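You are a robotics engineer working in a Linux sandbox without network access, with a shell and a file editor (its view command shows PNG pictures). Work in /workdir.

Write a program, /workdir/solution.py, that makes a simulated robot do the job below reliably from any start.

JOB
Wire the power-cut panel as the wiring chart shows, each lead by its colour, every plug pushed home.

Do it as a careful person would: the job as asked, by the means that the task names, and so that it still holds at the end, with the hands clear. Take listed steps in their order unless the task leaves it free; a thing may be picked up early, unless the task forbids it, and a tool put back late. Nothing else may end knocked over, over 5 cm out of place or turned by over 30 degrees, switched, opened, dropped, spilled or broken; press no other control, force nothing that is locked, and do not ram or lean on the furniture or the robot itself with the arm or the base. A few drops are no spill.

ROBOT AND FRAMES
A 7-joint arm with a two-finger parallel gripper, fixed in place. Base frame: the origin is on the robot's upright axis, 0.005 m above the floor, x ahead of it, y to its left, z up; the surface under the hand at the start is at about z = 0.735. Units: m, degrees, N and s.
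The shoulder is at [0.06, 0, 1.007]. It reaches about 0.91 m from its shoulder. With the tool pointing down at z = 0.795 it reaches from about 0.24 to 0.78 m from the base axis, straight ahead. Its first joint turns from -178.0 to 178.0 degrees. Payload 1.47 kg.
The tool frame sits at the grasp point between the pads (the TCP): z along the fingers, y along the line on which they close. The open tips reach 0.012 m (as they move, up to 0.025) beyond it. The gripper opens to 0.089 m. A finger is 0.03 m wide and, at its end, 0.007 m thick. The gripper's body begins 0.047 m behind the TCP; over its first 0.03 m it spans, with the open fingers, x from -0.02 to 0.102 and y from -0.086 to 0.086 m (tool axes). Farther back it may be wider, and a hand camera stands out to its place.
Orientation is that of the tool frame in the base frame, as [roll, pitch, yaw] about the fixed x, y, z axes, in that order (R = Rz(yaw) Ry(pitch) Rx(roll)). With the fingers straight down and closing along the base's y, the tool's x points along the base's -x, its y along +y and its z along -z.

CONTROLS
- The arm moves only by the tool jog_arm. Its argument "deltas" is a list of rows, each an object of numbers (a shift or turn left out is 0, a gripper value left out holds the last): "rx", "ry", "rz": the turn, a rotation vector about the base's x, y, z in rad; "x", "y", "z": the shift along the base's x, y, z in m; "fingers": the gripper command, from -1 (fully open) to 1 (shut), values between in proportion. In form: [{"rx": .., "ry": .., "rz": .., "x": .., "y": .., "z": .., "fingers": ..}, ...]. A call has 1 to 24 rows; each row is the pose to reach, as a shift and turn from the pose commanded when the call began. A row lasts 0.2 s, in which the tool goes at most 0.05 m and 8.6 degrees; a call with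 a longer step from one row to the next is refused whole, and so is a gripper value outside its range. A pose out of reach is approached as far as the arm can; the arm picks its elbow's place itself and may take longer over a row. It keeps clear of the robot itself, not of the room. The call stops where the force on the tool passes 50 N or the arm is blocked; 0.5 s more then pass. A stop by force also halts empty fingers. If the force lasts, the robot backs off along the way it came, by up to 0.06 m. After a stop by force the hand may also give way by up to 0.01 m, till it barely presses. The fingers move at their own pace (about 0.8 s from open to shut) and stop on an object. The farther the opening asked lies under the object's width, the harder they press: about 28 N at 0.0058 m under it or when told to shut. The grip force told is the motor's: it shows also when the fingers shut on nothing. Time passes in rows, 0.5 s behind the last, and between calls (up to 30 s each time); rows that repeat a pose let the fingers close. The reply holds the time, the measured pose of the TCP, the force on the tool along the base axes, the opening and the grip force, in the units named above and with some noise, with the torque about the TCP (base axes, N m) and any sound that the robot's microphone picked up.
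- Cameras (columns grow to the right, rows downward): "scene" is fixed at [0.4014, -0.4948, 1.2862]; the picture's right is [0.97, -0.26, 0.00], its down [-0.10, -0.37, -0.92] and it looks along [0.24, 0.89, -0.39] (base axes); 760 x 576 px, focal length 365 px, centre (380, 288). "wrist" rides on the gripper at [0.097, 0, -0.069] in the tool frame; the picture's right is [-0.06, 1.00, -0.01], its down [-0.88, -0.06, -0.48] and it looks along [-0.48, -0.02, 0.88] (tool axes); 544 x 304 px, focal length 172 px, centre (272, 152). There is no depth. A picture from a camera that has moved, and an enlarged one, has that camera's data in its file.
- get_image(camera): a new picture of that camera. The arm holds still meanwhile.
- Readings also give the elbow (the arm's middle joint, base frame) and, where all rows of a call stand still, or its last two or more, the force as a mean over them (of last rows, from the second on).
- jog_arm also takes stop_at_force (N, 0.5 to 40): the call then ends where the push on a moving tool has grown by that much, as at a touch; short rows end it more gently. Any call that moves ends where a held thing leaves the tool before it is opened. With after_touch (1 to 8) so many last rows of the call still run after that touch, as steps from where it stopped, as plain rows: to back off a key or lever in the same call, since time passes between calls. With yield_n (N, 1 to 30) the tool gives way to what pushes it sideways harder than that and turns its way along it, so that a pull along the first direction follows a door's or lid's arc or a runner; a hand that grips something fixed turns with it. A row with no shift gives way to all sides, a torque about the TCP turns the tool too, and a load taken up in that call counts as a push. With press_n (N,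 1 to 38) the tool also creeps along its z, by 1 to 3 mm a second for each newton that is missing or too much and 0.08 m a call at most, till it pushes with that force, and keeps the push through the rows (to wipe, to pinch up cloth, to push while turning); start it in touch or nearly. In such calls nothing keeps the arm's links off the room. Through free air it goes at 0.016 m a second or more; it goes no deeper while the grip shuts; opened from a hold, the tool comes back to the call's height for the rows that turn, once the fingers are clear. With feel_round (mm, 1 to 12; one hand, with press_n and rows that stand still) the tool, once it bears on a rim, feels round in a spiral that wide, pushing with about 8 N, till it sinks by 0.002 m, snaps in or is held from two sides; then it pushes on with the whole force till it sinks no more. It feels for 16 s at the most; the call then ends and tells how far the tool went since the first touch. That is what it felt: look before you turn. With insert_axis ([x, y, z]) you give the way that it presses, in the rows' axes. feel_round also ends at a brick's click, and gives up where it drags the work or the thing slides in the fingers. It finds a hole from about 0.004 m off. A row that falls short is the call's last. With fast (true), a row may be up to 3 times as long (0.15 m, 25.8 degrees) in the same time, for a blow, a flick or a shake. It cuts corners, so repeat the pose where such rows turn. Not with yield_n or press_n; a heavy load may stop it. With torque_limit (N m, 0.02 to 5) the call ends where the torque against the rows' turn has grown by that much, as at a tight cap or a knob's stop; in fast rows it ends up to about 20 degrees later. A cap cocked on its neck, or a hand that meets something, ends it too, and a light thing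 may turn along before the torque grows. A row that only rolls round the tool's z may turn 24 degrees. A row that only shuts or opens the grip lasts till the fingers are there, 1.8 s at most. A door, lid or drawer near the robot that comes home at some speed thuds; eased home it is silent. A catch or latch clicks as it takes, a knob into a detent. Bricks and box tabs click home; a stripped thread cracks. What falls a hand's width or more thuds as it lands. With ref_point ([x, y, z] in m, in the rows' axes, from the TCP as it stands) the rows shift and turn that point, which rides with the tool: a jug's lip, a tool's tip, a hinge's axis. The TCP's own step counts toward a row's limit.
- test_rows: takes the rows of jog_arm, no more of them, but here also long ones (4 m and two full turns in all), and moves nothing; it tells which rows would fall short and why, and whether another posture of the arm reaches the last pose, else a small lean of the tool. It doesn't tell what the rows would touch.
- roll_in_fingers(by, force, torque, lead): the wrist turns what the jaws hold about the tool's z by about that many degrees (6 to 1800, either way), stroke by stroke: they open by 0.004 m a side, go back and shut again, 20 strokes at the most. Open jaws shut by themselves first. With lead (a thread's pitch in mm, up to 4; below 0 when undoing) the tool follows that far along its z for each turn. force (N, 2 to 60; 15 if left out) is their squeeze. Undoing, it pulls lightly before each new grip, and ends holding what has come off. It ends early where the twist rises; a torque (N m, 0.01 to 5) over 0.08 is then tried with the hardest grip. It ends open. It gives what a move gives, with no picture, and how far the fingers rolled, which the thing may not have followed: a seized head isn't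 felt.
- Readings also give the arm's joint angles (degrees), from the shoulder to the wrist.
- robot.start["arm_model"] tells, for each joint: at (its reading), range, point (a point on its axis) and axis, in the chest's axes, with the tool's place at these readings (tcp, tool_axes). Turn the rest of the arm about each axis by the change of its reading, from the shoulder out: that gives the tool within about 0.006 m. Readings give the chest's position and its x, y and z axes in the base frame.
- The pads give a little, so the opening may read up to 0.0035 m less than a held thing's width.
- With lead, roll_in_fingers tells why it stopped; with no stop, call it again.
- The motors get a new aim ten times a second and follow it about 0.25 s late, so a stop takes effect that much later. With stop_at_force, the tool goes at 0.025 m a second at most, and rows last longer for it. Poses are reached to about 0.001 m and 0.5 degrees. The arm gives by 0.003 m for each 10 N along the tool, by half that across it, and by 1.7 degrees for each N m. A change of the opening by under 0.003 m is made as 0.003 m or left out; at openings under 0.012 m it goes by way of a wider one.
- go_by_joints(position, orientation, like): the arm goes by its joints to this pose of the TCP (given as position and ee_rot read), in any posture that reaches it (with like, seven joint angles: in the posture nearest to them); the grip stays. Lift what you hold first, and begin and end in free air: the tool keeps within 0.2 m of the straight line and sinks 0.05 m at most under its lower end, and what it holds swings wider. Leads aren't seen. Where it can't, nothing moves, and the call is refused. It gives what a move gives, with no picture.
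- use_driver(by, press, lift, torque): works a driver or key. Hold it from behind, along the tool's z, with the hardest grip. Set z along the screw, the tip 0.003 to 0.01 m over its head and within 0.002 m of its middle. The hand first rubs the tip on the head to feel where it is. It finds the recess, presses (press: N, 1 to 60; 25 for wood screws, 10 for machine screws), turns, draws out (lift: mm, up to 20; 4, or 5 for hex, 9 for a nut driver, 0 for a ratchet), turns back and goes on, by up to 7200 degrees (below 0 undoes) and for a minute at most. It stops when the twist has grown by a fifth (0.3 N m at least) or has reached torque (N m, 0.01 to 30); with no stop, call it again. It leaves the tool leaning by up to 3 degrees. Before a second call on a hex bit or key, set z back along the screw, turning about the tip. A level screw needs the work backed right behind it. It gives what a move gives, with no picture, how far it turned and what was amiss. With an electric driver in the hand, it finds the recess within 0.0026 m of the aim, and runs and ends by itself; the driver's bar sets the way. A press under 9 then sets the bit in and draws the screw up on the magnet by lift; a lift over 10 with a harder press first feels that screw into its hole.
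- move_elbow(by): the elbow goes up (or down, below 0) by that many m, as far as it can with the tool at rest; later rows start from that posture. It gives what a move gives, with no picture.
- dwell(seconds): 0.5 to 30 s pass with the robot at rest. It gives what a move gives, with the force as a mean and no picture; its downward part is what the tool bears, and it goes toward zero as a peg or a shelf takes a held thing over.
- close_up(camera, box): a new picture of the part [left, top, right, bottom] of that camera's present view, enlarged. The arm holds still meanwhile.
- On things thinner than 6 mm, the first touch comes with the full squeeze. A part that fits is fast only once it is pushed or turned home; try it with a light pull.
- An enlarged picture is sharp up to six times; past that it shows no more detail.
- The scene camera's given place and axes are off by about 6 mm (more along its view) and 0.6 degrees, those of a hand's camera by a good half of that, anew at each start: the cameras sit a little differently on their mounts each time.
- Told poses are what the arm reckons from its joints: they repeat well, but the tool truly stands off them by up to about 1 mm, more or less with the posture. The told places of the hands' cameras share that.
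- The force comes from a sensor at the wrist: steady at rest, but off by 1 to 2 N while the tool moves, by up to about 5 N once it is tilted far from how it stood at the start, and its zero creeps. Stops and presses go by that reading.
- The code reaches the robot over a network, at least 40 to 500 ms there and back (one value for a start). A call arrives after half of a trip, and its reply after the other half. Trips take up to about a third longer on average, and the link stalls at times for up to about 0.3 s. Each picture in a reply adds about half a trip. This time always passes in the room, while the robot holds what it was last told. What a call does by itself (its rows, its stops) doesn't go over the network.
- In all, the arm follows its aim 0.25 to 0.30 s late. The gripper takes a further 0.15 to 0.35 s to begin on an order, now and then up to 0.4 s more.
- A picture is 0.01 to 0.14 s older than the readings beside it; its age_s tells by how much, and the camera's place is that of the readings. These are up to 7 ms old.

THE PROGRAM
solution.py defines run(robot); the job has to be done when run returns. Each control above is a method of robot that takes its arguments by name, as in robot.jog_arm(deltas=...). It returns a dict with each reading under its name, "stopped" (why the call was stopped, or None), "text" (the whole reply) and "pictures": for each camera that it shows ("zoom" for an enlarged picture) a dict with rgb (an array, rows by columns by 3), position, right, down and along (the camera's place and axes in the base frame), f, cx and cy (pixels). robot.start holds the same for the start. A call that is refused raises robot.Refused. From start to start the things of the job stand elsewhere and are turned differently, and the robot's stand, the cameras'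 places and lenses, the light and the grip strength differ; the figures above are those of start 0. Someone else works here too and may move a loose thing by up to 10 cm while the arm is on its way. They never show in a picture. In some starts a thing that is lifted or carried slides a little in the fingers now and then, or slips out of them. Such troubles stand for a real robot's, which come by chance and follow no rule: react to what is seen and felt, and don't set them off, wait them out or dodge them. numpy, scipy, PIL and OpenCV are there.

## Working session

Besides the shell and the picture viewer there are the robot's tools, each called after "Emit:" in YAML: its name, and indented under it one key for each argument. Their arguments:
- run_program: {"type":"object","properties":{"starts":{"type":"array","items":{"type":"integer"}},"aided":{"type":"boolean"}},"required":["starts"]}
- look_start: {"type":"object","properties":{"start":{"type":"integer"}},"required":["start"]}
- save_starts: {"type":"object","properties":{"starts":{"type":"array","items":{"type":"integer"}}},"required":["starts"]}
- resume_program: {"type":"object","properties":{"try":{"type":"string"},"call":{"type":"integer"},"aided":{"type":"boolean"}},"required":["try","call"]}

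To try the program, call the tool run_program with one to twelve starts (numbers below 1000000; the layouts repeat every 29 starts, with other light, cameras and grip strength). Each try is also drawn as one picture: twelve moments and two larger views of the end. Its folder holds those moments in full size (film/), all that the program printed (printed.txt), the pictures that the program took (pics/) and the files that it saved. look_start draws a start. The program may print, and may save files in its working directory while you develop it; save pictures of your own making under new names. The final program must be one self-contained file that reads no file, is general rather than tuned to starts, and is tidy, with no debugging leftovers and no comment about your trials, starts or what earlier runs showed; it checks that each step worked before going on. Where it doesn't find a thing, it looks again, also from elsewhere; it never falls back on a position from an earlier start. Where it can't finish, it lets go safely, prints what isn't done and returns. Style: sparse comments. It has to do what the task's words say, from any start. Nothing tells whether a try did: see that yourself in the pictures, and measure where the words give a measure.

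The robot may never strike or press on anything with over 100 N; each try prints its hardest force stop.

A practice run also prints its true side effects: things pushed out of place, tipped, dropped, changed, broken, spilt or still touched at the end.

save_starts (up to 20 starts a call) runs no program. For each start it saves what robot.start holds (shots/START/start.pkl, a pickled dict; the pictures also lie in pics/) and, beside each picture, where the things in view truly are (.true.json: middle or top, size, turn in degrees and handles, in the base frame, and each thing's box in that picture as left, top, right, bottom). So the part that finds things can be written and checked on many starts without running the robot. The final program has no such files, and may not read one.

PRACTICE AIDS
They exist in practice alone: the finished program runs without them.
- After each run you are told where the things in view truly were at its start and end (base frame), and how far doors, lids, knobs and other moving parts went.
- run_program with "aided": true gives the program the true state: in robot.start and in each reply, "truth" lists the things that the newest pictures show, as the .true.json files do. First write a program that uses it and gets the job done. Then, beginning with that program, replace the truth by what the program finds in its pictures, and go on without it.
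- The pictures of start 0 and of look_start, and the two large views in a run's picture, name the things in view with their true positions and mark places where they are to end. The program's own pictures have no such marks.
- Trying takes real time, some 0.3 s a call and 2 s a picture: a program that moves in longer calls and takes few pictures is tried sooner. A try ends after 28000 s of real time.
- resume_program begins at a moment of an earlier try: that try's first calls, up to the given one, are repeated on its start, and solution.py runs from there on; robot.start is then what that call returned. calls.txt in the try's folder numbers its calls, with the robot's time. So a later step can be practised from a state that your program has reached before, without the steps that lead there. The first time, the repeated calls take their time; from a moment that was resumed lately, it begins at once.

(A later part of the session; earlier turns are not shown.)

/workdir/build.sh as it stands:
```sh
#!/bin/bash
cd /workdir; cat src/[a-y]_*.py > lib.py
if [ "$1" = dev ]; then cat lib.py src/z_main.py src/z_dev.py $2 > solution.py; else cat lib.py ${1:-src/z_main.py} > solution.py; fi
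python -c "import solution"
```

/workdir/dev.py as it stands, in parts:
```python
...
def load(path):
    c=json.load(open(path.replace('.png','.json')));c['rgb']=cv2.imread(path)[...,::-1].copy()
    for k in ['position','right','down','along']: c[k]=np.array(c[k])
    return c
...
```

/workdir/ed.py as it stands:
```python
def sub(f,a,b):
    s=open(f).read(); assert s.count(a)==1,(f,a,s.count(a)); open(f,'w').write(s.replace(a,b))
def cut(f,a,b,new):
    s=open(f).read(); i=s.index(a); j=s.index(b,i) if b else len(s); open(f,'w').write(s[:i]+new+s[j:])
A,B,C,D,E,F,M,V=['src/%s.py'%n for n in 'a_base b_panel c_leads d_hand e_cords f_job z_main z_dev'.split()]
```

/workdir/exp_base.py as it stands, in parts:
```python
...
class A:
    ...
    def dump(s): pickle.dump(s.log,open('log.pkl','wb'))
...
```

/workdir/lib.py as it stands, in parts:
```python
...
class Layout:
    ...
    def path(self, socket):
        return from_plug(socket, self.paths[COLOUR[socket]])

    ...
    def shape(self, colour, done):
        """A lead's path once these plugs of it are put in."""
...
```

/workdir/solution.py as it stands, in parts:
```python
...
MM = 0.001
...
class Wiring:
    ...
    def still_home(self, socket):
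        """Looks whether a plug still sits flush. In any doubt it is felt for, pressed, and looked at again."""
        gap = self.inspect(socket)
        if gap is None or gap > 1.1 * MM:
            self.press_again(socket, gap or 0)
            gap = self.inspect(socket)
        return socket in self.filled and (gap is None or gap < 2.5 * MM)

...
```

Emit:
run_program:
  starts: [362,370,365,359,361,360]

```text
start 362: the program ran to its end; ended at 1163 s after 554 calls; force stops 0; side effects: none; picture: runs/056_start362/film.png
truly, at the start (base frame, m): red lead middle [0.331, 0.275, 0.75]; red plug middle [0.196, 0.498, 0.754], turned 43.0 degrees; red plug middle [0.47, 0.061, 0.754], turned -122.0 degrees; black lead middle [0.329, 0.416, 0.751]; black plug middle [0.256, 0.556, 0.754], turned 23.0 degrees; black plug middle [0.423, 0.293, 0.754], turned -159.0 degrees; yellow lead middle [0.304, 0.379, 0.751]; yellow plug middle [0.221, 0.508, 0.754], turned 33.0 degrees; yellow plug middle [0.386, 0.249, 0.754], turned -147.0 degrees; blue lead middle [0.292, 0.266, 0.75]; blue plug middle [0.098, 0.48, 0.754], turned 59.0 degrees; blue plug middle [0.441, 0.019, 0.754], turned -117.0 degrees; white lead middle [0.549, 0.06, 0.752]; white plug middle [0.45, 0.152, 0.753], turned 40.0 degrees; white plug middle [0.665, -0.012, 0.754], turned -119.0 degrees; green lead middle [0.608, 0.002, 0.752]
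truly, at the end (base frame, m): red lead middle [0.262, 0.362, 0.761]; red plug middle [0.252, 0.566, 0.782], turned -53.0 degrees; red plug middle [0.45, 0.297, 0.782], turned -54.0 degrees; black lead middle [0.375, 0.258, 0.766]; black plug middle [0.405, 0.358, 0.782], turned -54.0 degrees; black plug middle [0.475, 0.263, 0.782], turned -54.0 degrees; yellow lead middle [0.241, 0.442, 0.77]; yellow plug middle [0.283, 0.527, 0.782], turned -54.0 degrees; yellow plug middle [0.331, 0.462, 0.782], turned -54.0 degrees; blue lead middle [0.406, 0.148, 0.76]; blue plug middle [0.381, 0.394, 0.782], turned -53.0 degrees; blue plug middle [0.637, 0.046, 0.782], turned -54.0 degrees; white lead middle [0.51, 0.098, 0.774]; white plug middle [0.526, 0.193, 0.782], turned -54.0 degrees; white plug middle [0.603, 0.09, 0.782], turned -54.0 degrees; green lead middle [0.6, 0.01, 0.759]
All leads are wired as the chart shows, and every plug is home.
whiR~ 1 greL~ 2 3 4 yelL~ 5 6 7 blaR~ 8 blaL~ 9 blaL~ 10 11

start 370: the program ran to its end; ended at 1124 s after 554 calls; force stops 0; side effects: none; picture: runs/056_start370/film.png
truly, at the start (base frame, m): red lead middle [0.482, 0.175, 0.747]; red plug middle [0.355, 0.41, 0.751], turned 26.0 degrees; red plug middle [0.614, -0.057, 0.75], turned -150.0 degrees; black lead middle [0.344, 0.403, 0.747]; black plug middle [0.248, 0.533, 0.75], turned 37.0 degrees; black plug middle [0.441, 0.274, 0.75], turned -146.0 degrees; yellow lead middle [0.283, 0.363, 0.747]; yellow plug middle [0.212, 0.497, 0.751], turned 37.0 degrees; yellow plug middle [0.383, 0.253, 0.751], turned -121.0 degrees; blue lead middle [0.353, 0.188, 0.747]; blue plug middle [0.187, 0.435, 0.751], turned 20.0 degrees; blue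 plug middle [0.554, -0.011, 0.751], turned -165.0 degrees; white lead middle [0.565, 0.049, 0.75]; white plug middle [0.455, 0.125, 0.75], turned 65.0 degrees; white plug middle [0.657, -0.052, 0.75], turned -142.0 degrees; green lead middle [0.62, 0.04, 0.748]
truly, at the end (base frame, m): red lead middle [0.274, 0.357, 0.757]; red plug middle [0.248, 0.565, 0.778], turned -50.0 degrees; red plug middle [0.46, 0.307, 0.778], turned -51.0 degrees; black lead middle [0.385, 0.265, 0.762]; black plug middle [0.412, 0.365, 0.778], turned -50.0 degrees; black plug middle [0.487, 0.274, 0.778], turned -50.0 degrees; yellow lead middle [0.246, 0.44, 0.762]; yellow plug middle [0.281, 0.528, 0.778], turned -51.0 degrees; yellow plug middle [0.332, 0.465, 0.778], turned -50.0 degrees; blue lead middle [0.422, 0.157, 0.756]; blue plug middle [0.386, 0.4, 0.778], turned -50.0 degrees; blue plug middle [0.66, 0.066, 0.778], turned -52.0 degrees; white lead middle [0.53, 0.113, 0.769]; white plug middle [0.542, 0.208, 0.778], turned -51.0 degrees; white plug middle [0.624, 0.108, 0.778], turned -51.0 degrees; green lead middle [0.613, 0.032, 0.755]
All leads are wired as the chart shows, and every plug is home.
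greL~ blaL~ 1 2 3 4 5 6 redR~ blaL~ whiR~ 7 8 9 bluL~ 10 11

start 365: the program ran to its end; ended at 1045 s after 552 calls; force stops 0; side effects: none; picture: runs/056_start365/film.png
truly, at the start (base frame, m): red lead middle [0.438, 0.083, 0.737]; red plug middle [0.295, 0.306, 0.741], turned 39.0 degrees; red plug middle [0.588, -0.134, 0.741], turned -141.0 degrees; black lead middle [0.469, 0.231, 0.738]; black plug middle [0.404, 0.374, 0.741], turned 14.0 degrees; black plug middle [0.558, 0.101, 0.741], turned -137.0 degrees; yellow lead middle [0.427, 0.242, 0.738]; yellow plug middle [0.369, 0.381, 0.741], turned 7.0 degrees; yellow plug middle [0.502, 0.109, 0.741], turned -147.0 degrees; blue lead middle [0.559, -0.077, 0.738]; blue plug middle [0.354, 0.165, 0.741], turned 39.0 degrees; blue plug middle [0.754, -0.328, 0.741], turned -142.0 degrees; white lead middle [0.62, -0.07, 0.74]; white plug middle [0.531, 0.032, 0.74], turned 47.0 degrees; white plug middle [0.709, -0.172, 0.741], turned -127.0 degrees; green lead middle [0.701, -0.183, 0.739]
truly, at the end (base frame, m): red lead middle [0.392, 0.196, 0.748]; red plug middle [0.399, 0.398, 0.769], turned -57.0 degrees; red plug middle [0.577, 0.116, 0.769], turned -58.0 degrees; black lead middle [0.501, 0.079, 0.753]; black plug middle [0.537, 0.179, 0.769], turned -58.0 degrees; black plug middle [0.6, 0.079, 0.769], turned -58.0 degrees; yellow lead middle [0.382, 0.272, 0.756]; yellow plug middle [0.427, 0.357, 0.769], turned -58.0 degrees; yellow plug middle [0.47, 0.288, 0.769], turned -58.0 degrees; blue lead middle [0.531, -0.037, 0.746]; blue plug middle [0.515, 0.216, 0.769], turned -58.0 degrees; blue plug middle [0.746, -0.149, 0.769], turned -58.0 degrees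; white lead middle [0.622, -0.087, 0.761]; white plug middle [0.645, 0.006, 0.769], turned -58.0 degrees; white plug middle [0.714, -0.103, 0.769], turned -58.0 degrees; green lead middle [0.702, -0.18, 0.745]
All leads are wired as the chart shows, and every plug is home.
blaR~ 1 greL~ 2 3 yelL~ 4 yelR~ 5 blaL~ yelR~ 6 7 8 9 10 11

start 359: the program ran to its end; ended at 1191 s after 524 calls; force stops 0; side effects: none; picture: runs/056_start359/film.png
truly, at the start (base frame, m): red lead middle [0.285, 0.333, 0.75]; red plug middle [0.509, 0.202, 0.753], turned -121.0 degrees; black lead middle [0.296, 0.431, 0.75]; black plug middle [0.172, 0.532, 0.753], turned 58.0 degrees; black plug middle [0.416, 0.324, 0.753], turned -119.0 degrees; yellow lead middle [0.154, 0.433, 0.75]; yellow plug middle [0.055, 0.538, 0.754], turned 35.0 degrees; yellow plug middle [0.274, 0.417, 0.754], turned -71.0 degrees; blue lead middle [0.486, 0.195, 0.75]; blue plug middle [0.209, 0.352, 0.754], turned 63.0 degrees; blue plug middle [0.763, 0.038, 0.754], turned -120.0 degrees; white lead middle [0.633, 0.127, 0.752]; white plug middle [0.561, 0.234, 0.752], turned 22.0 degrees; white plug middle [0.748, 0.097, 0.754], turned -77.0 degrees; green lead middle [0.662, 0.229, 0.751]; green plug middle [0.503, 0.334, 0.753], turned 84.0 degrees
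truly, at the end (base frame, m): red lead middle [0.217, 0.393, 0.76]; red plug middle [0.405, 0.407, 0.781], turned -31.0 degrees; black lead middle [0.347, 0.345, 0.765]; black plug middle [0.341, 0.446, 0.782], turned -31.0 degrees; black plug middle [0.442, 0.385, 0.781], turned -31.0 degrees; yellow lead middle [0.169, 0.459, 0.77]; yellow plug middle [0.163, 0.556, 0.781], turned -31.0 degrees; yellow plug middle [0.232, 0.514, 0.781], turned -31.0 degrees; blue lead middle [0.427, 0.249, 0.759]; blue plug middle [0.305, 0.47, 0.781], turned -31.0 degrees; blue plug middle [0.675, 0.247, 0.781], turned -31.0 degrees; white lead middle [0.539, 0.248, 0.768]; white plug middle [0.515, 0.34, 0.782], turned -33.0 degrees; white plug middle [0.626, 0.274, 0.781], turned -31.0 degrees; green lead middle [0.618, 0.235, 0.766]; green plug middle [0.552, 0.318, 0.781], turned -33.0 degrees
All leads are wired as the chart shows, and every plug is home.
greL~ greL~ 1 2 3 4 whiLp whiLt 5 whiL~ 6 7 8 9 10 11

start 361: the program ran to its end; ended at 1062 s after 554 calls; force stops 0; side effects: none; picture: runs/056_start361/film.png
truly, at the start (base frame, m): red lead middle [0.483, 0.188, 0.751]; red plug middle [0.273, 0.326, 0.754], turned 78.0 degrees; red plug middle [0.585, -0.035, 0.754], turned -174.0 degrees; black lead middle [0.494, 0.244, 0.751]; black plug middle [0.435, 0.389, 0.754], turned 14.0 degrees; black plug middle [0.601, 0.131, 0.754], turned -131.0 degrees; yellow lead middle [0.396, 0.29, 0.753]; yellow plug middle [0.316, 0.419, 0.755], turned 38.0 degrees; yellow plug middle [0.46, 0.151, 0.755], turned -148.0 degrees; blue lead middle [0.575, -0.042, 0.751]; blue plug middle [0.386, 0.2, 0.755], turned 26.0 degrees; blue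 plug middle [0.735, -0.274, 0.755], turned 167.0 degrees; white lead middle [0.747, -0.162, 0.757]; white plug middle [0.657, -0.061, 0.757], turned 42.0 degrees; white plug middle [0.814, -0.259, 0.754], turned -83.0 degrees; green lead middle [0.727, -0.119, 0.752]
truly, at the end (base frame, m): red lead middle [0.408, 0.236, 0.762]; red plug middle [0.404, 0.441, 0.782], turned -56.0 degrees; red plug middle [0.59, 0.164, 0.782], turned -56.0 degrees; black lead middle [0.507, 0.143, 0.768]; black plug middle [0.548, 0.226, 0.782], turned -56.0 degrees; black plug middle [0.614, 0.128, 0.782], turned -52.0 degrees; yellow lead middle [0.388, 0.318, 0.767]; yellow plug middle [0.433, 0.4, 0.782], turned -56.0 degrees; yellow plug middle [0.478, 0.333, 0.782], turned -56.0 degrees; blue lead middle [0.549, 0.005, 0.761]; blue plug middle [0.526, 0.262, 0.782], turned -56.0 degrees; blue plug middle [0.767, -0.096, 0.783], turned -56.0 degrees; white lead middle [0.652, -0.037, 0.768]; white plug middle [0.662, 0.057, 0.782], turned -56.0 degrees; white plug middle [0.734, -0.051, 0.783], turned -56.0 degrees; green lead middle [0.722, -0.129, 0.759]
All leads are wired as the chart shows, and every plug is home.
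1 2 blaL~ 3 4 yelR~ 5w 6 bluLwmmmmmmmp greL~ 7 8 9 10 11

start 360: the program ran to its end; ended at 935 s after 486 calls; force stops 0; side effects: none; picture: runs/056_start360/film.png
truly, at the start (base frame, m): red lead middle [0.569, 0.078, 0.746]; red plug middle [0.371, 0.249, 0.75], turned 47.0 degrees; red plug middle [0.759, -0.107, 0.75], turned -134.0 degrees; black lead middle [0.463, 0.239, 0.746]; black plug middle [0.367, 0.367, 0.75], turned 30.0 degrees; black plug middle [0.591, 0.146, 0.75], turned -117.0 degrees; yellow lead middle [0.45, 0.227, 0.75]; yellow plug middle [0.35, 0.322, 0.751], turned 45.0 degrees; yellow plug middle [0.527, 0.098, 0.75], turned -153.0 degrees; blue lead middle [0.469, 0.028, 0.746]; blue plug middle [0.305, 0.293, 0.75], turned 17.0 degrees; blue plug middle [0.655, -0.196, 0.75], turned -85.0 degrees; white lead middle [0.716, -0.167, 0.747]; white plug middle [0.633, -0.08, 0.749], turned 32.0 degrees; white plug middle [0.739, -0.284, 0.75], turned 157.0 degrees; green lead middle [0.725, -0.094, 0.749]
truly, at the end (base frame, m): red lead middle [0.397, 0.231, 0.756]; red plug middle [0.38, 0.44, 0.777], turned -54.0 degrees; red plug middle [0.577, 0.171, 0.778], turned -54.0 degrees; black lead middle [0.504, 0.13, 0.762]; black plug middle [0.533, 0.231, 0.778], turned -54.0 degrees; black plug middle [0.603, 0.136, 0.778], turned -54.0 degrees; yellow lead middle [0.376, 0.313, 0.764]; yellow plug middle [0.411, 0.401, 0.778], turned -54.0 degrees; yellow plug middle [0.459, 0.336, 0.778], turned -54.0 degrees; blue lead middle [0.529, 0.026, 0.755]; blue plug middle [0.509, 0.267, 0.777], turned -54.0 degrees; blue plug middle [0.764, -0.082, 0.777], turned -54.0 degrees; white lead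 middle [0.641, -0.027, 0.767]; white plug middle [0.654, 0.066, 0.778], turned -54.0 degrees; white plug middle [0.73, -0.037, 0.778], turned -54.0 degrees; green lead middle [0.712, -0.116, 0.754]
All leads are wired as the chart shows, and every plug is home.
1 2 blaL~ 3 greL~ 4 blaL~ 5 6 7 8 9 10 11
```

```bash
cd /workdir && python t50.py 056; grep -h "^  inspect" runs/056_*/log.txt | awk '{print $3}' | sort -g | uniq -c | tr '\n' ';'; echo; grep "heard\|left the" runs/056_*/log.txt | cut -c1-200; grep -B4 -A5 " True \[" runs/056_start362/log.txt | sed -n 1,22p | cut -c1-120; python - <<'EOF'
import glob,cv2,numpy as np
a=sorted(glob.glob('runs/056_start362/pics/*.png'))[-11:]; b=sorted(glob.glob('runs/056_start370/pics/*.png'))[-11:]
r=[cv2.resize(cv2.imread(f),(640,358),interpolation=cv2.INTER_AREA) for f in (a[5],a[8],b[5],b[8])]
cv2.imwrite('pics/end_f.png',np.vstack([np.hstack(r[:2]),np.hstack(r[2:])]))
EOF
```

```text
10 36 snap depth [-1.9 -1.2  0.   0.7  3.1] end depth [-1.2 -0.1  0.5  0.9  2.9] peak N [14.3 17.2 23.6 31.5 39.7] gap [-1.  -1.  -1.  -0.5  0. ] corr 0.19 extra [1. 2. 2. 3. 3.]
13 24 snap depth [-2.4 -0.9 -0.3  0.4  0.5] end depth [-1.  -0.4  0.2  0.6  1.1] peak N [15.2 17.3 20.4 23.4 26. ] gap [-1.  -1.  -1.  -0.5 -0.5] corr 0.03 extra [1. 2. 2. 3. 3.]
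9 6 snap depth [-1.  -0.7  0.1  1.6  2.5] end depth [-0.3 -0.1  0.7  1.8  2.5] peak N [20.5 23.1 33.1 37.9 38.2] gap [-1.  -0.6 -0.3 -0.1  0. ] corr 0.19 extra [1.  2.  3.  3.5 4. ]
      1 None;     41 -1.0;     10 -0.8;      8 -0.5;      5 -0.3;      2 -0.0;
    push [ 0.   3.7 -0.4] [-0.8 -7.8  2.1] False [31.8  0.4] 12.0
    push [-0.   4.7 -0.5] [ -1.6 -12.5   4.9] False [32.3  0.4] 12.0
    push [ 0.2  5.5 -0.5] [ -2.  -15.9   5.7] False [32.4  0.6] 12.0
    push [ 0.3  6.2 -0.4] [ -1.6 -20.1   5.6] False [33.3  0.4] 12.0
    push [-0.   9.2 -0.3] [ -1.2 -19.8   3.8] True [33.6  0.5] 12.0
    push [ 0.2 10.4 -0.6] [ -1.3 -18.9   3.9] False [33.9  0.6] 12.0
    push [ 0.2 10.4 -0.5] [ -1.1 -23.6   5.6] False [33.9  0.6] 12.0
    push [ 0.4 10.5 -0.6] [ -1.2 -28.9   6.4] False [33.9  0.7] 12.0
    push [ 0.4 10.5 -0.6] [ 1.3 -0.7  0.2] False [33.9  0.2] 12.0
  press home 29 N lean 33.9
--
    push [-0.1  4.1 -0.6] [ 0.2 -5.8  0.6] False [7.6 0. ] 12.0
    push [-0.   5.3 -0.6] [ -0.7 -10.3   3.7] False [8.1 0.1] 12.0
    push [ 0.   6.3 -0.7] [ -1.2 -13.9   4.3] False [7.9 0.1] 12.0
    push [-0.1  8.5 -0.7] [ -1.2 -13.5   2.9] False [7.7 0.2] 12.0
    push [ 0.1 10.3 -0.8] [ -1.1 -14.1   3.3] True [7.7 0.2] 12.0
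    push [ 0.1 10.2 -0.8] [ -0.6 -18.3   5.1] False [7.8 0.2] 12.0
    push [ 0.1 10.3 -0.9] [ -1.7 -24.4   6.8] False [ 7.1 -0. ] 12.0
    push [ 0.  10.2 -0.9] [ 0.1 -1.   0.1] False [7.  0.2] 12.0
  press home 24 N lean 7.0
--- survey 4 call 150 whiL bluR:1.0 yelL redL yelR:1.3 blaR:1.1 blaL:1.3 bluL:0.3 redR:1.5
--
```

View /workdir/pics/end_f.png

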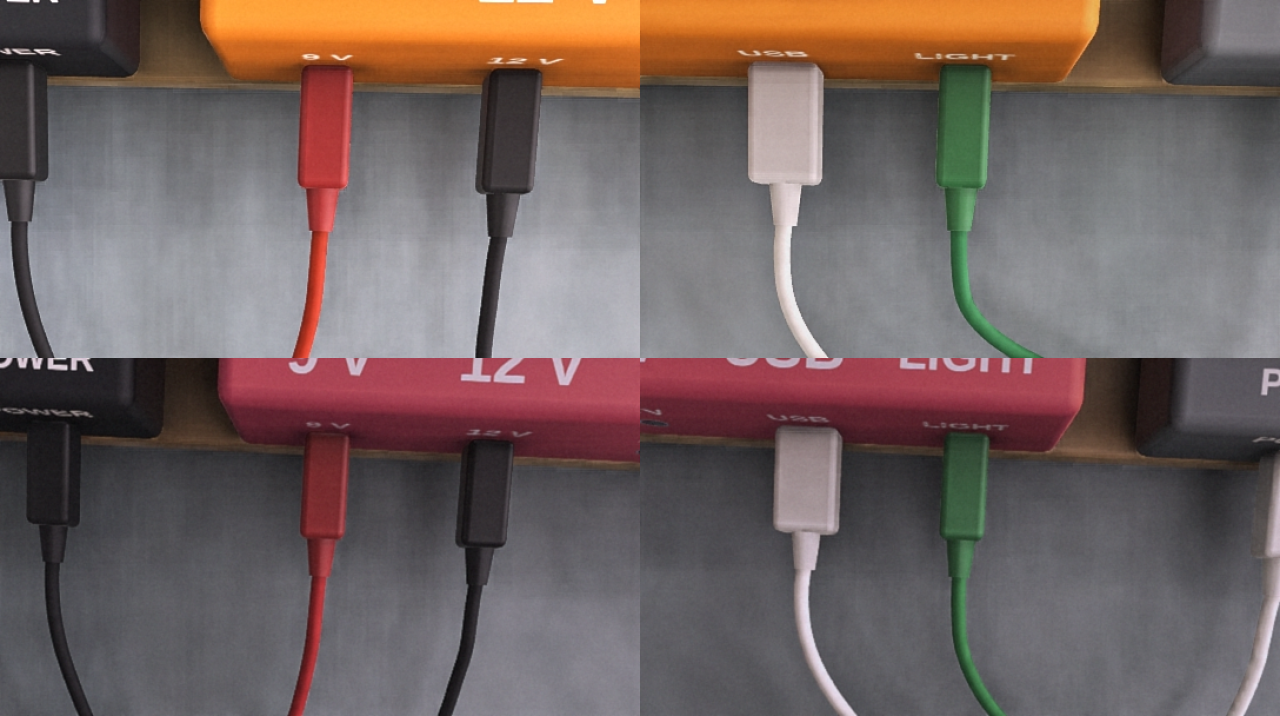

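```bash
cd /workdir && cat > p.py <<'EOF'
from ed import *
sub(F, "gap > 1.1 * MM", "gap > 0.6 * MM")
EOF
python p.py && ./build.sh && cp -r src src_057 && grep -n "pickle\|imwrite\|open(\|truth" solution.py; awk 'length > 120' solution.py; grep -n "print(" solution.py; md5sum solution.py
```

```text
307:def match_print(views):
334:    pairs, rays = match_print(views)
1318:        print("All leads are wired as the chart shows, and every plug is home.")
1322:        print(f"Stopped, as {reason}. Not plugged in: {', '.join(left) or 'none, but one may not be home'}.")
56f2875d6b15abbf2452e2be1dc2bac7  solution.py
```

Emit:
run_program:
  starts: [406,407,408,409,410,415,416,419,421,427,429,433]

```text
start 406: the program ran to its end; ended at 1059 s after 539 calls; force stops 0; side effects: none; picture: runs/057_start406/film.png
truly, at the start (base frame, m): red lead middle [0.22, 0.38, 0.737]; red plug middle [0.02, 0.503, 0.741], turned 79.0 degrees; red plug middle [0.413, 0.236, 0.741], turned -96.0 degrees; black lead middle [0.228, 0.505, 0.738]; black plug middle [0.121, 0.615, 0.741], turned 24.0 degrees; black plug middle [0.376, 0.454, 0.741], turned -101.0 degrees; yellow lead middle [0.149, 0.528, 0.738]; yellow plug middle [0.011, 0.586, 0.741], turned 75.0 degrees; yellow plug middle [0.272, 0.442, 0.741], turned -113.0 degrees; blue lead middle [0.44, 0.307, 0.738]; blue plug middle [0.156, 0.449, 0.742], turned 63.0 degrees; blue plug middle [0.682, 0.119, 0.741], turned -157.0 degrees; white lead middle [0.527, 0.295, 0.739]; white plug middle [0.416, 0.345, 0.74], turned 39.0 degrees; white plug middle [0.655, 0.258, 0.742], turned -107.0 degrees; green lead middle [0.617, 0.277, 0.739]
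truly, at the end (base frame, m): red lead middle [0.168, 0.467, 0.751]; red plug middle [0.079, 0.656, 0.769], turned -32.0 degrees; red plug middle [0.362, 0.478, 0.769], turned -32.0 degrees; black lead middle [0.288, 0.443, 0.758]; black plug middle [0.298, 0.518, 0.769], turned -31.0 degrees; black plug middle [0.398, 0.455, 0.769], turned 148.0 degrees; yellow lead middle [0.111, 0.539, 0.753]; yellow plug middle [0.122, 0.631, 0.769], turned -32.0 degrees; yellow plug middle [0.191, 0.588, 0.769], turned -32.0 degrees; blue lead middle [0.385, 0.317, 0.748]; blue plug middle [0.263, 0.542, 0.769], turned -32.0 degrees; blue plug middle [0.629, 0.313, 0.769], turned -32.0 degrees; white lead middle [0.496, 0.317, 0.762]; white plug middle [0.471, 0.409, 0.77], turned -32.0 degrees; white plug middle [0.58, 0.341, 0.769], turned -32.0 degrees; green lead middle [0.602, 0.265, 0.744]
All leads are wired as the chart shows, and every plug is home.

start 407: the program ran to its end; ended at 1034 s after 532 calls; force stops 0; side effects: none; picture: runs/057_start407/film.png
truly, at the start (base frame, m): red lead middle [0.485, 0.016, 0.749]; red plug middle [0.349, 0.245, 0.752], turned 34.0 degrees; red plug middle [0.618, -0.213, 0.752], turned -143.0 degrees; black lead middle [0.427, 0.183, 0.749]; black plug middle [0.322, 0.304, 0.752], turned 49.0 degrees; black plug middle [0.526, 0.055, 0.752], turned -140.0 degrees; yellow lead middle [0.43, 0.233, 0.749]; yellow plug middle [0.393, 0.376, 0.752], turned 19.0 degrees; yellow plug middle [0.527, 0.134, 0.752], turned -110.0 degrees; blue lead middle [0.537, -0.073, 0.749]; blue plug middle [0.36, 0.19, 0.752], turned 36.0 degrees; blue plug middle [0.72, -0.333, 0.752], turned -145.0 degrees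; white lead middle [0.671, -0.177, 0.749]; white plug middle [0.589, -0.077, 0.751], turned 70.0 degrees; white plug middle [0.729, -0.301, 0.752], turned -157.0 degrees; green lead middle [0.719, -0.173, 0.75]
truly, at the end (base frame, m): red lead middle [0.395, 0.187, 0.759]; red plug middle [0.398, 0.394, 0.78], turned -57.0 degrees; red plug middle [0.576, 0.111, 0.78], turned -58.0 degrees; black lead middle [0.497, 0.078, 0.764]; black plug middle [0.536, 0.175, 0.78], turned -58.0 degrees; black plug middle [0.599, 0.075, 0.78], turned -58.0 degrees; yellow lead middle [0.376, 0.277, 0.765]; yellow plug middle [0.426, 0.353, 0.78], turned -58.0 degrees; yellow plug middle [0.469, 0.284, 0.78], turned -58.0 degrees; blue lead middle [0.522, -0.036, 0.758]; blue plug middle [0.515, 0.212, 0.78], turned -57.0 degrees; blue plug middle [0.745, -0.154, 0.78], turned -58.0 degrees; white lead middle [0.621, -0.091, 0.771]; white plug middle [0.644, 0.002, 0.78], turned -58.0 degrees; white plug middle [0.713, -0.107, 0.78], turned -58.0 degrees; green lead middle [0.699, -0.184, 0.756]
All leads are wired as the chart shows, and every plug is home.

start 408: the program ran to its end; ended at 1042 s after 507 calls; force stops 0; side effects: none; picture: runs/057_start408/film.png
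truly, at the start (base frame, m): red lead middle [0.419, 0.216, 0.738]; red plug middle [0.207, 0.36, 0.742], turned 77.0 degrees; red plug middle [0.599, 0.022, 0.742], turned -137.0 degrees; black lead middle [0.402, 0.339, 0.738]; black plug middle [0.285, 0.451, 0.742], turned 46.0 degrees; black plug middle [0.519, 0.227, 0.742], turned -134.0 degrees; yellow lead middle [0.373, 0.393, 0.74]; yellow plug middle [0.288, 0.505, 0.742], turned 76.0 degrees; yellow plug middle [0.428, 0.251, 0.742], turned -154.0 degrees; blue lead middle [0.556, 0.021, 0.738]; blue plug middle [0.338, 0.243, 0.742], turned 35.0 degrees; blue plug middle [0.797, -0.147, 0.742], turned -90.0 degrees; white lead middle [0.612, 0.017, 0.739]; white plug middle [0.522, 0.118, 0.741], turned 49.0 degrees; white plug middle [0.691, -0.094, 0.742], turned -137.0 degrees; green lead middle [0.679, 0.015, 0.74]
truly, at the end (base frame, m): red lead middle [0.316, 0.322, 0.749]; red plug middle [0.288, 0.526, 0.77], turned -48.0 degrees; red plug middle [0.508, 0.275, 0.77], turned -49.0 degrees; black lead middle [0.428, 0.256, 0.756]; black plug middle [0.458, 0.332, 0.769], turned -49.0 degrees; black plug middle [0.536, 0.243, 0.77], turned 131.0 degrees; yellow lead middle [0.282, 0.412, 0.755]; yellow plug middle [0.322, 0.49, 0.77], turned -49.0 degrees; yellow plug middle [0.375, 0.429, 0.77], turned -49.0 degrees; blue lead middle [0.482, 0.116, 0.751]; blue plug middle [0.431, 0.365, 0.77], turned -48.0 degrees; blue plug middle [0.717, 0.041, 0.77], turned -49.0 degrees; white lead middle [0.584, 0.083, 0.762]; white plug middle [0.593, 0.178, 0.77], turned -49.0 degrees; white plug middle [0.678, 0.082, 0.77], turned -49.0 degrees; green lead middle [0.678, 0.002, 0.746]
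All leads are wired as the chart shows, and every plug is home.

start 409: the program ran to its end; ended at 1004 s after 504 calls; force stops 0; side effects: none; picture: runs/057_start409/film.png
truly, at the start (base frame, m): red lead middle [0.533, 0.129, 0.751]; red plug middle [0.385, 0.351, 0.755], turned 32.0 degrees; red plug middle [0.676, -0.092, 0.755], turned -129.0 degrees; black lead middle [0.487, 0.274, 0.751]; black plug middle [0.396, 0.405, 0.755], turned 22.0 degrees; black plug middle [0.578, 0.152, 0.755], turned -176.0 degrees; yellow lead middle [0.416, 0.318, 0.751]; yellow plug middle [0.328, 0.443, 0.755], turned 35.0 degrees; yellow plug middle [0.504, 0.192, 0.755], turned -144.0 degrees; blue lead middle [0.503, 0.097, 0.751]; blue plug middle [0.317, 0.334, 0.755], turned 50.0 degrees; blue plug middle [0.686, -0.147, 0.755], turned -128.0 degrees; white lead middle [0.786, -0.067, 0.753]; white plug middle [0.725, 0.054, 0.754], turned 29.0 degrees; white plug middle [0.859, -0.181, 0.755], turned -137.0 degrees; green lead middle [0.785, -0.057, 0.753]
truly, at the end (base frame, m): red lead middle [0.419, 0.286, 0.762]; red plug middle [0.605, 0.223, 0.783], turned -53.0 degrees; black lead middle [0.533, 0.181, 0.765]; black plug middle [0.56, 0.283, 0.783], turned -53.0 degrees; black plug middle [0.631, 0.188, 0.783], turned -53.0 degrees; yellow lead middle [0.395, 0.367, 0.774]; yellow plug middle [0.437, 0.452, 0.782], turned -54.0 degrees; yellow plug middle [0.485, 0.387, 0.783], turned -53.0 degrees; blue lead middle [0.564, 0.071, 0.761]; blue plug middle [0.536, 0.318, 0.783], turned -53.0 degrees; blue plug middle [0.794, -0.028, 0.783], turned -53.0 degrees; white lead middle [0.666, 0.024, 0.776]; white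 plug middle [0.682, 0.119, 0.783], turned -53.0 degrees; white plug middle [0.759, 0.016, 0.783], turned -53.0 degrees; green lead middle [0.756, -0.057, 0.758]; green plug middle [0.708, 0.085, 0.783], turned -53.0 degrees
All leads are wired as the chart shows, and every plug is home.

start 410: the program ran to its end; ended at 1313 s after 690 calls; force stops 0; side effects: none; picture: runs/057_start410/film.png
truly, at the start (base frame, m): red lead middle [0.279, 0.352, 0.739]; red plug middle [0.059, 0.503, 0.743], turned 56.0 degrees; red plug middle [0.5, 0.202, 0.743], turned -124.0 degrees; black lead middle [0.289, 0.399, 0.739]; black plug middle [0.15, 0.47, 0.743], turned 73.0 degrees; black plug middle [0.399, 0.284, 0.743], turned -143.0 degrees; yellow lead middle [0.197, 0.48, 0.74]; yellow plug middle [0.082, 0.576, 0.743], turned 33.0 degrees; yellow plug middle [0.338, 0.424, 0.743], turned -111.0 degrees; blue lead middle [0.367, 0.234, 0.739]; blue plug middle [0.105, 0.39, 0.743], turned 61.0 degrees; blue plug middle [0.621, 0.109, 0.743], turned -74.0 degrees; white lead middle [0.596, 0.193, 0.741]; white plug middle [0.517, 0.298, 0.742], turned 32.0 degrees; white plug middle [0.707, 0.122, 0.743], turned -117.0 degrees; green lead middle [0.58, 0.214, 0.741]
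truly, at the end (base frame, m): red lead middle [0.191, 0.417, 0.75]; red plug middle [0.11, 0.611, 0.771], turned -35.0 degrees; red plug middle [0.383, 0.419, 0.771], turned -35.0 degrees; black lead middle [0.334, 0.354, 0.755]; black plug middle [0.322, 0.462, 0.771], turned -35.0 degrees; black plug middle [0.418, 0.394, 0.771], turned -35.0 degrees; yellow lead middle [0.143, 0.488, 0.758]; yellow plug middle [0.152, 0.584, 0.77], turned -35.0 degrees; yellow plug middle [0.219, 0.537, 0.771], turned -35.0 degrees; blue lead middle [0.395, 0.26, 0.749]; blue plug middle [0.288, 0.488, 0.771], turned -35.0 degrees; blue plug middle [0.641, 0.239, 0.771], turned -36.0 degrees; white lead middle [0.502, 0.251, 0.763]; white plug middle [0.489, 0.344, 0.771], turned -35.0 degrees; white plug middle [0.594, 0.27, 0.771], turned -36.0 degrees; green lead middle [0.592, 0.2, 0.746]
All leads are wired as the chart shows, and every plug is home.

start 415: the program ran to its end; ended at 3296 s after 1566 calls; force stops 0; side effects: none; picture: runs/057_start415/film.png
truly, at the start (base frame, m): red lead middle [0.332, 0.446, 0.754]; red plug middle [0.146, 0.583, 0.754], turned 64.0 degrees; red plug middle [0.469, 0.239, 0.754], turned -125.0 degrees; black lead middle [0.308, 0.469, 0.751]; black plug middle [0.203, 0.59, 0.754], turned 38.0 degrees; black plug middle [0.423, 0.357, 0.754], turned -128.0 degrees; yellow lead middle [0.279, 0.552, 0.751]; yellow plug middle [0.168, 0.651, 0.754], turned 60.0 degrees; yellow plug middle [0.406, 0.475, 0.754], turned -108.0 degrees; blue lead middle [0.383, 0.354, 0.75]; blue plug middle [0.13, 0.512, 0.754], turned 93.0 degrees; blue plug middle [0.634, 0.175, 0.754], turned -133.0 degrees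; white lead middle [0.613, 0.253, 0.752]; white plug middle [0.498, 0.321, 0.753], turned 54.0 degrees; white plug middle [0.743, 0.231, 0.754], turned -88.0 degrees; green lead middle [0.652, 0.262, 0.752]
truly, at the end (base frame, m): red lead middle [0.232, 0.488, 0.76]; red plug middle [0.164, 0.677, 0.781], turned -37.0 degrees; red plug middle [0.432, 0.479, 0.782], turned -37.0 degrees; black lead middle [0.369, 0.421, 0.765]; black plug middle [0.372, 0.523, 0.782], turned -37.0 degrees; black plug middle [0.467, 0.453, 0.782], turned -37.0 degrees; yellow lead middle [0.23, 0.521, 0.768]; yellow plug middle [0.189, 0.559, 0.755], turned -163.0 degrees; yellow plug middle [0.27, 0.601, 0.782], turned -36.0 degrees; blue lead middle [0.436, 0.321, 0.759]; blue plug middle [0.338, 0.55, 0.782], turned -36.0 degrees; blue plug middle [0.686, 0.293, 0.782], turned -37.0 degrees; white lead middle [0.549, 0.305, 0.774]; white plug middle [0.536, 0.401, 0.782], turned -37.0 degrees; white plug middle [0.639, 0.325, 0.782], turned -37.0 degrees; green lead middle [0.64, 0.248, 0.758]
Stopped, as it took too many tries. Not plugged in: terminal LAN.

start 416: the program ran to its end; ended at 963 s after 487 calls; force stops 0; side effects: none; picture: runs/057_start416/film.png
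truly, at the start (base frame, m): red lead middle [0.354, 0.335, 0.742]; red plug middle [0.121, 0.466, 0.745], turned 61.0 degrees; red plug middle [0.587, 0.204, 0.745], turned -119.0 degrees; black lead middle [0.399, 0.421, 0.742]; black plug middle [0.288, 0.536, 0.745], turned 44.0 degrees; black plug middle [0.511, 0.316, 0.745], turned -155.0 degrees; yellow lead middle [0.265, 0.451, 0.742]; yellow plug middle [0.121, 0.496, 0.746], turned 74.0 degrees; yellow plug middle [0.393, 0.37, 0.746], turned -134.0 degrees; blue lead middle [0.479, 0.23, 0.742]; blue plug middle [0.257, 0.431, 0.746], turned 15.0 degrees; blue plug middle [0.755, 0.077, 0.746], turned -119.0 degrees; white lead middle [0.731, 0.121, 0.742]; white plug middle [0.636, 0.203, 0.744], turned 23.0 degrees; white plug middle [0.859, 0.097, 0.745], turned -101.0 degrees; green lead middle [0.728, 0.221, 0.743]
truly, at the end (base frame, m): red lead middle [0.282, 0.404, 0.753]; red plug middle [0.197, 0.592, 0.773], turned -32.0 degrees; red plug middle [0.478, 0.412, 0.773], turned -33.0 degrees; black lead middle [0.427, 0.347, 0.757]; black plug middle [0.415, 0.452, 0.774], turned -33.0 degrees; black plug middle [0.515, 0.388, 0.773], turned -33.0 degrees; yellow lead middle [0.233, 0.471, 0.761]; yellow plug middle [0.24, 0.566, 0.773], turned -33.0 degrees; yellow plug middle [0.308, 0.523, 0.773], turned -33.0 degrees; blue lead middle [0.499, 0.251, 0.753]; blue plug middle [0.38, 0.477, 0.773], turned -33.0 degrees; blue plug middle [0.744, 0.244, 0.774], turned -33.0 degrees; white lead middle [0.603, 0.248, 0.766]; white plug middle [0.587, 0.342, 0.774], turned -33.0 degrees; white plug middle [0.696, 0.272, 0.773], turned -33.0 degrees; green lead middle [0.728, 0.207, 0.751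]
All leads are wired as the chart shows, and every plug is home.

start 419: the program ran to its end; ended at 1087 s after 546 calls; force stops 0; side effects: none; picture: runs/057_start419/film.png
truly, at the start (base frame, m): red lead middle [0.483, 0.188, 0.751]; red plug middle [0.273, 0.326, 0.754], turned 78.0 degrees; red plug middle [0.585, -0.035, 0.754], turned -174.0 degrees; black lead middle [0.494, 0.244, 0.751]; black plug middle [0.435, 0.389, 0.754], turned 14.0 degrees; black plug middle [0.601, 0.131, 0.754], turned -131.0 degrees; yellow lead middle [0.396, 0.29, 0.753]; yellow plug middle [0.316, 0.419, 0.755], turned 38.0 degrees; yellow plug middle [0.46, 0.151, 0.755], turned -148.0 degrees; blue lead middle [0.575, -0.042, 0.751]; blue plug middle [0.386, 0.2, 0.755], turned 26.0 degrees; blue plug middle [0.735, -0.274, 0.755], turned 167.0 degrees; white lead middle [0.747, -0.162, 0.757]; white plug middle [0.657, -0.061, 0.757], turned 42.0 degrees; white plug middle [0.814, -0.259, 0.754], turned -83.0 degrees; green lead middle [0.727, -0.119, 0.752]
truly, at the end (base frame, m): red lead middle [0.407, 0.238, 0.759]; red plug middle [0.59, 0.164, 0.782], turned -56.0 degrees; black lead middle [0.513, 0.129, 0.766]; black plug middle [0.548, 0.226, 0.782], turned -56.0 degrees; black plug middle [0.614, 0.128, 0.782], turned -56.0 degrees; yellow lead middle [0.387, 0.317, 0.772]; yellow plug middle [0.433, 0.4, 0.782], turned -56.0 degrees; yellow plug middle [0.478, 0.333, 0.782], turned -56.0 degrees; blue lead middle [0.544, 0.01, 0.76]; blue plug middle [0.526, 0.263, 0.782], turned -56.0 degrees; blue plug middle [0.767, -0.096, 0.782], turned -56.0 degrees; white lead middle [0.651, -0.037, 0.767]; white plug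 middle [0.662, 0.057, 0.782], turned -56.0 degrees; white plug middle [0.735, -0.05, 0.782], turned -56.0 degrees; green lead middle [0.722, -0.129, 0.759]; green plug middle [0.686, 0.021, 0.782], turned -56.0 degrees
All leads are wired as the chart shows, and every plug is home.

start 421: the program ran to its end; ended at 1172 s after 516 calls; force stops 0; side effects: none; picture: runs/057_start421/film.png
truly, at the start (base frame, m): red lead middle [0.449, 0.239, 0.744]; red plug middle [0.26, 0.426, 0.748], turned 44.0 degrees; red plug middle [0.607, 0.029, 0.748], turned -157.0 degrees; black lead middle [0.388, 0.358, 0.745]; black plug middle [0.314, 0.487, 0.748], turned 3.0 degrees; black plug middle [0.525, 0.291, 0.748], turned -110.0 degrees; yellow lead middle [0.328, 0.341, 0.747]; yellow plug middle [0.202, 0.42, 0.749], turned 71.0 degrees; yellow plug middle [0.461, 0.266, 0.749], turned -117.0 degrees; blue lead middle [0.497, 0.109, 0.744]; blue plug middle [0.281, 0.344, 0.749], turned 43.0 degrees; blue plug middle [0.712, -0.126, 0.749], turned -138.0 degrees; white lead middle [0.667, 0.084, 0.746]; white plug middle [0.577, 0.166, 0.747], turned 70.0 degrees; white plug middle [0.715, -0.04, 0.748], turned -161.0 degrees; green lead middle [0.728, 0.051, 0.746]
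truly, at the end (base frame, m): red lead middle [0.324, 0.335, 0.754]; red plug middle [0.281, 0.536, 0.776], turned -45.0 degrees; red plug middle [0.518, 0.3, 0.776], turned -45.0 degrees; black lead middle [0.449, 0.25, 0.762]; black plug middle [0.465, 0.353, 0.776], turned -45.0 degrees; black plug middle [0.549, 0.27, 0.776], turned -45.0 degrees; yellow lead middle [0.287, 0.415, 0.764]; yellow plug middle [0.318, 0.502, 0.776], turned -45.0 degrees; yellow plug middle [0.376, 0.444, 0.776], turned -44.0 degrees; blue lead middle [0.499, 0.145, 0.754]; blue plug middle [0.436, 0.384, 0.776], turned -45.0 degrees; blue plug middle [0.742, 0.08, 0.776], turned -45.0 degrees; white lead middle [0.612, 0.111, 0.768]; white plug middle [0.61, 0.209, 0.776], turned -45.0 degrees; white plug middle [0.701, 0.118, 0.776], turned -45.0 degrees; green lead middle [0.702, 0.041, 0.752]
All leads are wired as the chart shows, and every plug is home.

start 427: the program ran to its end; ended at 1026 s after 485 calls; force stops 0; side effects: none; picture: runs/057_start427/film.png
truly, at the start (base frame, m): red lead middle [0.561, 0.118, 0.744]; red plug middle [0.378, 0.31, 0.745], turned -24.0 degrees; red plug middle [0.712, -0.101, 0.745], turned 133.0 degrees; black lead middle [0.459, 0.312, 0.742]; black plug middle [0.34, 0.412, 0.745], turned 40.0 degrees; black plug middle [0.604, 0.251, 0.745], turned -119.0 degrees; yellow lead middle [0.381, 0.345, 0.742]; yellow plug middle [0.263, 0.441, 0.746], turned 56.0 degrees; yellow plug middle [0.49, 0.237, 0.746], turned -136.0 degrees; blue lead middle [0.559, 0.098, 0.742]; blue plug middle [0.341, 0.312, 0.746], turned 68.0 degrees; blue plug middle [0.772, -0.114, 0.747], turned -148.0 degrees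; white lead middle [0.795, -0.054, 0.742]; white plug middle [0.705, 0.041, 0.744], turned 30.0 degrees; white plug middle [0.882, -0.154, 0.745], turned -123.0 degrees; green lead middle [0.766, 0.057, 0.743]
truly, at the end (base frame, m): red lead middle [0.395, 0.312, 0.755]; red plug middle [0.366, 0.516, 0.773], turned -142.0 degrees; red plug middle [0.588, 0.267, 0.773], turned -13.0 degrees; black lead middle [0.515, 0.223, 0.757]; black plug middle [0.538, 0.323, 0.773], turned -48.0 degrees; black plug middle [0.617, 0.235, 0.773], turned -48.0 degrees; yellow lead middle [0.367, 0.392, 0.761]; yellow plug middle [0.4, 0.48, 0.773], turned -48.0 degrees; yellow plug middle [0.454, 0.42, 0.773], turned -48.0 degrees; blue lead middle [0.565, 0.113, 0.75]; blue plug middle [0.511, 0.356, 0.773], turned -48.0 degrees; blue plug middle [0.798, 0.034, 0.773], turned -48.0 degrees; white lead middle [0.675, 0.074, 0.763]; white plug middle [0.674, 0.171, 0.773], turned -48.0 degrees; white plug middle [0.76, 0.074, 0.773], turned -48.0 degrees; green lead middle [0.746, 0.005, 0.749]
All leads are wired as the chart shows, and every plug is home.

start 429: the program ran to its end; ended at 1127 s after 556 calls; force stops 0; side effects: none; picture: runs/057_start429/film.png
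truly, at the start (base frame, m): red lead middle [0.388, 0.18, 0.735]; red plug middle [0.224, 0.381, 0.739], turned 20.0 degrees; red plug middle [0.539, -0.033, 0.739], turned -136.0 degrees; black lead middle [0.425, 0.263, 0.737]; black plug middle [0.376, 0.406, 0.739], turned 32.0 degrees; black plug middle [0.495, 0.149, 0.74], turned -122.0 degrees; yellow lead middle [0.327, 0.348, 0.736]; yellow plug middle [0.216, 0.454, 0.739], turned 45.0 degrees; yellow plug middle [0.44, 0.244, 0.74], turned -131.0 degrees; blue lead middle [0.456, 0.132, 0.736]; blue plug middle [0.27, 0.351, 0.74], turned -3.0 degrees; blue plug middle [0.671, -0.09, 0.739], turned -123.0 degrees; white lead middle [0.719, -0.058, 0.736]; white plug middle [0.612, 0.025, 0.738], turned 51.0 degrees; white plug middle [0.84, -0.117, 0.739], turned -110.0 degrees; green lead middle [0.702, 0.028, 0.737]
truly, at the end (base frame, m): red lead middle [0.319, 0.302, 0.746]; red plug middle [0.288, 0.504, 0.767], turned -47.0 degrees; red plug middle [0.514, 0.257, 0.767], turned -48.0 degrees; black lead middle [0.448, 0.212, 0.752]; black plug middle [0.463, 0.313, 0.767], turned -48.0 degrees; black plug middle [0.543, 0.225, 0.767], turned -47.0 degrees; yellow lead middle [0.293, 0.377, 0.753]; yellow plug middle [0.323, 0.468, 0.767], turned -48.0 degrees; yellow plug middle [0.378, 0.408, 0.767], turned -47.0 degrees; blue lead middle [0.491, 0.099, 0.744]; blue plug middle [0.435, 0.345, 0.767], turned -47.0 degrees; blue plug middle [0.727, 0.027, 0.767], turned -47.0 degrees; white lead middle [0.594, 0.068, 0.753]; white plug middle [0.601, 0.162, 0.766], turned -48.0 degrees; white plug middle [0.688, 0.067, 0.766], turned -47.0 degrees; green lead middle [0.683, -0.011, 0.744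]
All leads are wired as the chart shows, and every plug is home.

start 433: the program ran to its end; ended at 918 s after 481 calls; force stops 0; side effects: none; picture: runs/057_start433/film.png
truly, at the start (base frame, m): red lead middle [0.387, 0.196, 0.744]; red plug middle [0.343, 0.445, 0.747], turned 9.0 degrees; red plug middle [0.525, -0.018, 0.747], turned -148.0 degrees; black lead middle [0.416, 0.325, 0.744]; black plug middle [0.378, 0.478, 0.747], turned 2.0 degrees; black plug middle [0.504, 0.193, 0.747], turned -140.0 degrees; yellow lead middle [0.416, 0.392, 0.744]; yellow plug middle [0.319, 0.504, 0.748], turned 56.0 degrees; yellow plug middle [0.506, 0.269, 0.747], turned -144.0 degrees; blue lead middle [0.441, 0.179, 0.743]; blue plug middle [0.274, 0.45, 0.747], turned 32.0 degrees; blue plug middle [0.608, -0.092, 0.747], turned -148.0 degrees; white lead middle [0.659, -0.08, 0.744]; white plug middle [0.596, 0.011, 0.746], turned 67.0 degrees; white plug middle [0.614, -0.194, 0.747], turned 138.0 degrees; green lead middle [0.669, 0.021, 0.745]
truly, at the end (base frame, m): red lead middle [0.362, 0.346, 0.754]; red plug middle [0.532, 0.266, 0.775], turned -60.0 degrees; black lead middle [0.453, 0.235, 0.759]; black plug middle [0.495, 0.331, 0.775], turned -60.0 degrees; black plug middle [0.554, 0.229, 0.775], turned -60.0 degrees; yellow lead middle [0.343, 0.438, 0.76]; yellow plug middle [0.391, 0.513, 0.775], turned -60.0 degrees; yellow plug middle [0.432, 0.443, 0.775], turned -60.0 degrees; blue lead middle [0.473, 0.126, 0.753]; blue plug middle [0.475, 0.369, 0.775], turned -60.0 degrees; blue plug middle [0.691, -0.005, 0.775], turned -60.0 degrees; white lead middle [0.57, 0.062, 0.769]; white plug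 middle [0.596, 0.154, 0.776], turned -60.0 degrees; white plug middle [0.661, 0.043, 0.775], turned -60.0 degrees; green lead middle [0.634, -0.026, 0.751]; green plug middle [0.618, 0.117, 0.775], turned -60.0 degrees
All leads are wired as the chart shows, and every plug is home.
```

```bash
cd /workdir && python - <<'EOF'
import glob,cv2,numpy as np,json,os
d='runs/057_start415'
calls=[l.split() for l in open(d+'/calls.txt')]
fs=sorted(glob.glob(d+'/pics/*_zoom.png'),key=lambda f:int(os.path.basename(f).split('_')[0]))
cu=[int(c[0]) for c in calls if c[3]=='close_up']
print(len(fs),len(cu))
ev=[];ims=[]
byc=dict(zip(cu,fs));n=0;sur=0
for c in calls:
    if c[3]=='jog_arm': n+=1; continue
    if n: ev.append('j%d'%n); n=0
    if c[3]=='close_up':
        f=byc[int(c[0])]; j=json.load(open(f[:-3]+'json')); z=j['position'][2]-0.747
        if z>0.3:
            sur+=1
            if sur%4==0: ev.append('|%s'%c[0])
        elif int(c[0])>40:
            k='C' if z>0.21 and z<0.2325 else 'I' if z>0.2 else 'T'
            ev.append(k); ims.append((int(c[0]),k,f))
print(' '.join(ev))
import pickle; pickle.dump(ims,open('i415.pkl','wb'))
EOF
```

```text
337 337
j1 |39 j3 C j20 |74 C j19 |104 C j22 |137 C C j10 |160 C j21 |192 C C j9 |214 C C j10 |237 C C j10 |260 C j10 |281 C j21 |313 C j20 |344 C j21 |376 C j21 |408 C j10 |429 C j22 |462 C j22 |495 C j13 |519 C j13 |543 C j3 T j3 |561 C j3 T j3 |579 C j3 T j54 I |650 C j3 T j3 |668 C j13 |692 C j13 |716 C j13 |740 C C j14 |767 C j13 |791 C C j8 |812 C j13 |836 C j13 |860 C j13 |884 C j13 |908 C j13 |932 C j13 |956 C C j10 |979 C j13 |1003 C j13 |1027 C j13 |1051 C C j10 |1074 C j13 |1098 C j13 |1122 C C j10 |1145 C j13 |1169 C C j10 |1192 C j13 |1216 C j13 |1240 C j13 |1264 C j13 |1288 C j13 |1312 C C j10 |1335 C j13 |1359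 C C j5 |1377 C C j10 |1400 C j13 |1424 C j13 |1448 C j13 |1472 C j13 |1496 C j10 |1517 C j13 |1541 C C j10 |1564
```

```bash
cd /workdir && python - <<'EOF'
import pickle,cv2,numpy as np
ims=pickle.load(open('i415.pkl','rb'));out=[]
for c,k,f in ims:
    if 460<c<1010:
        im=cv2.imread(f);h,w=im.shape[:2]
        im=cv2.resize(im[:,w//2-h//2:w//2+h//2],(200,200),interpolation=cv2.INTER_AREA);cv2.putText(im,'%d%s'%(c,k),(2,195),0,0.5,(0,0,255),1);out.append(im)
out=out[:28];out+=[out[0]*0]*(-len(out)%7)
cv2.imwrite('pics/f415.png',np.vstack([np.hstack(out[i:i+7]) for i in range(0,len(out),7)]))
EOF
```

```text
(no output)
```

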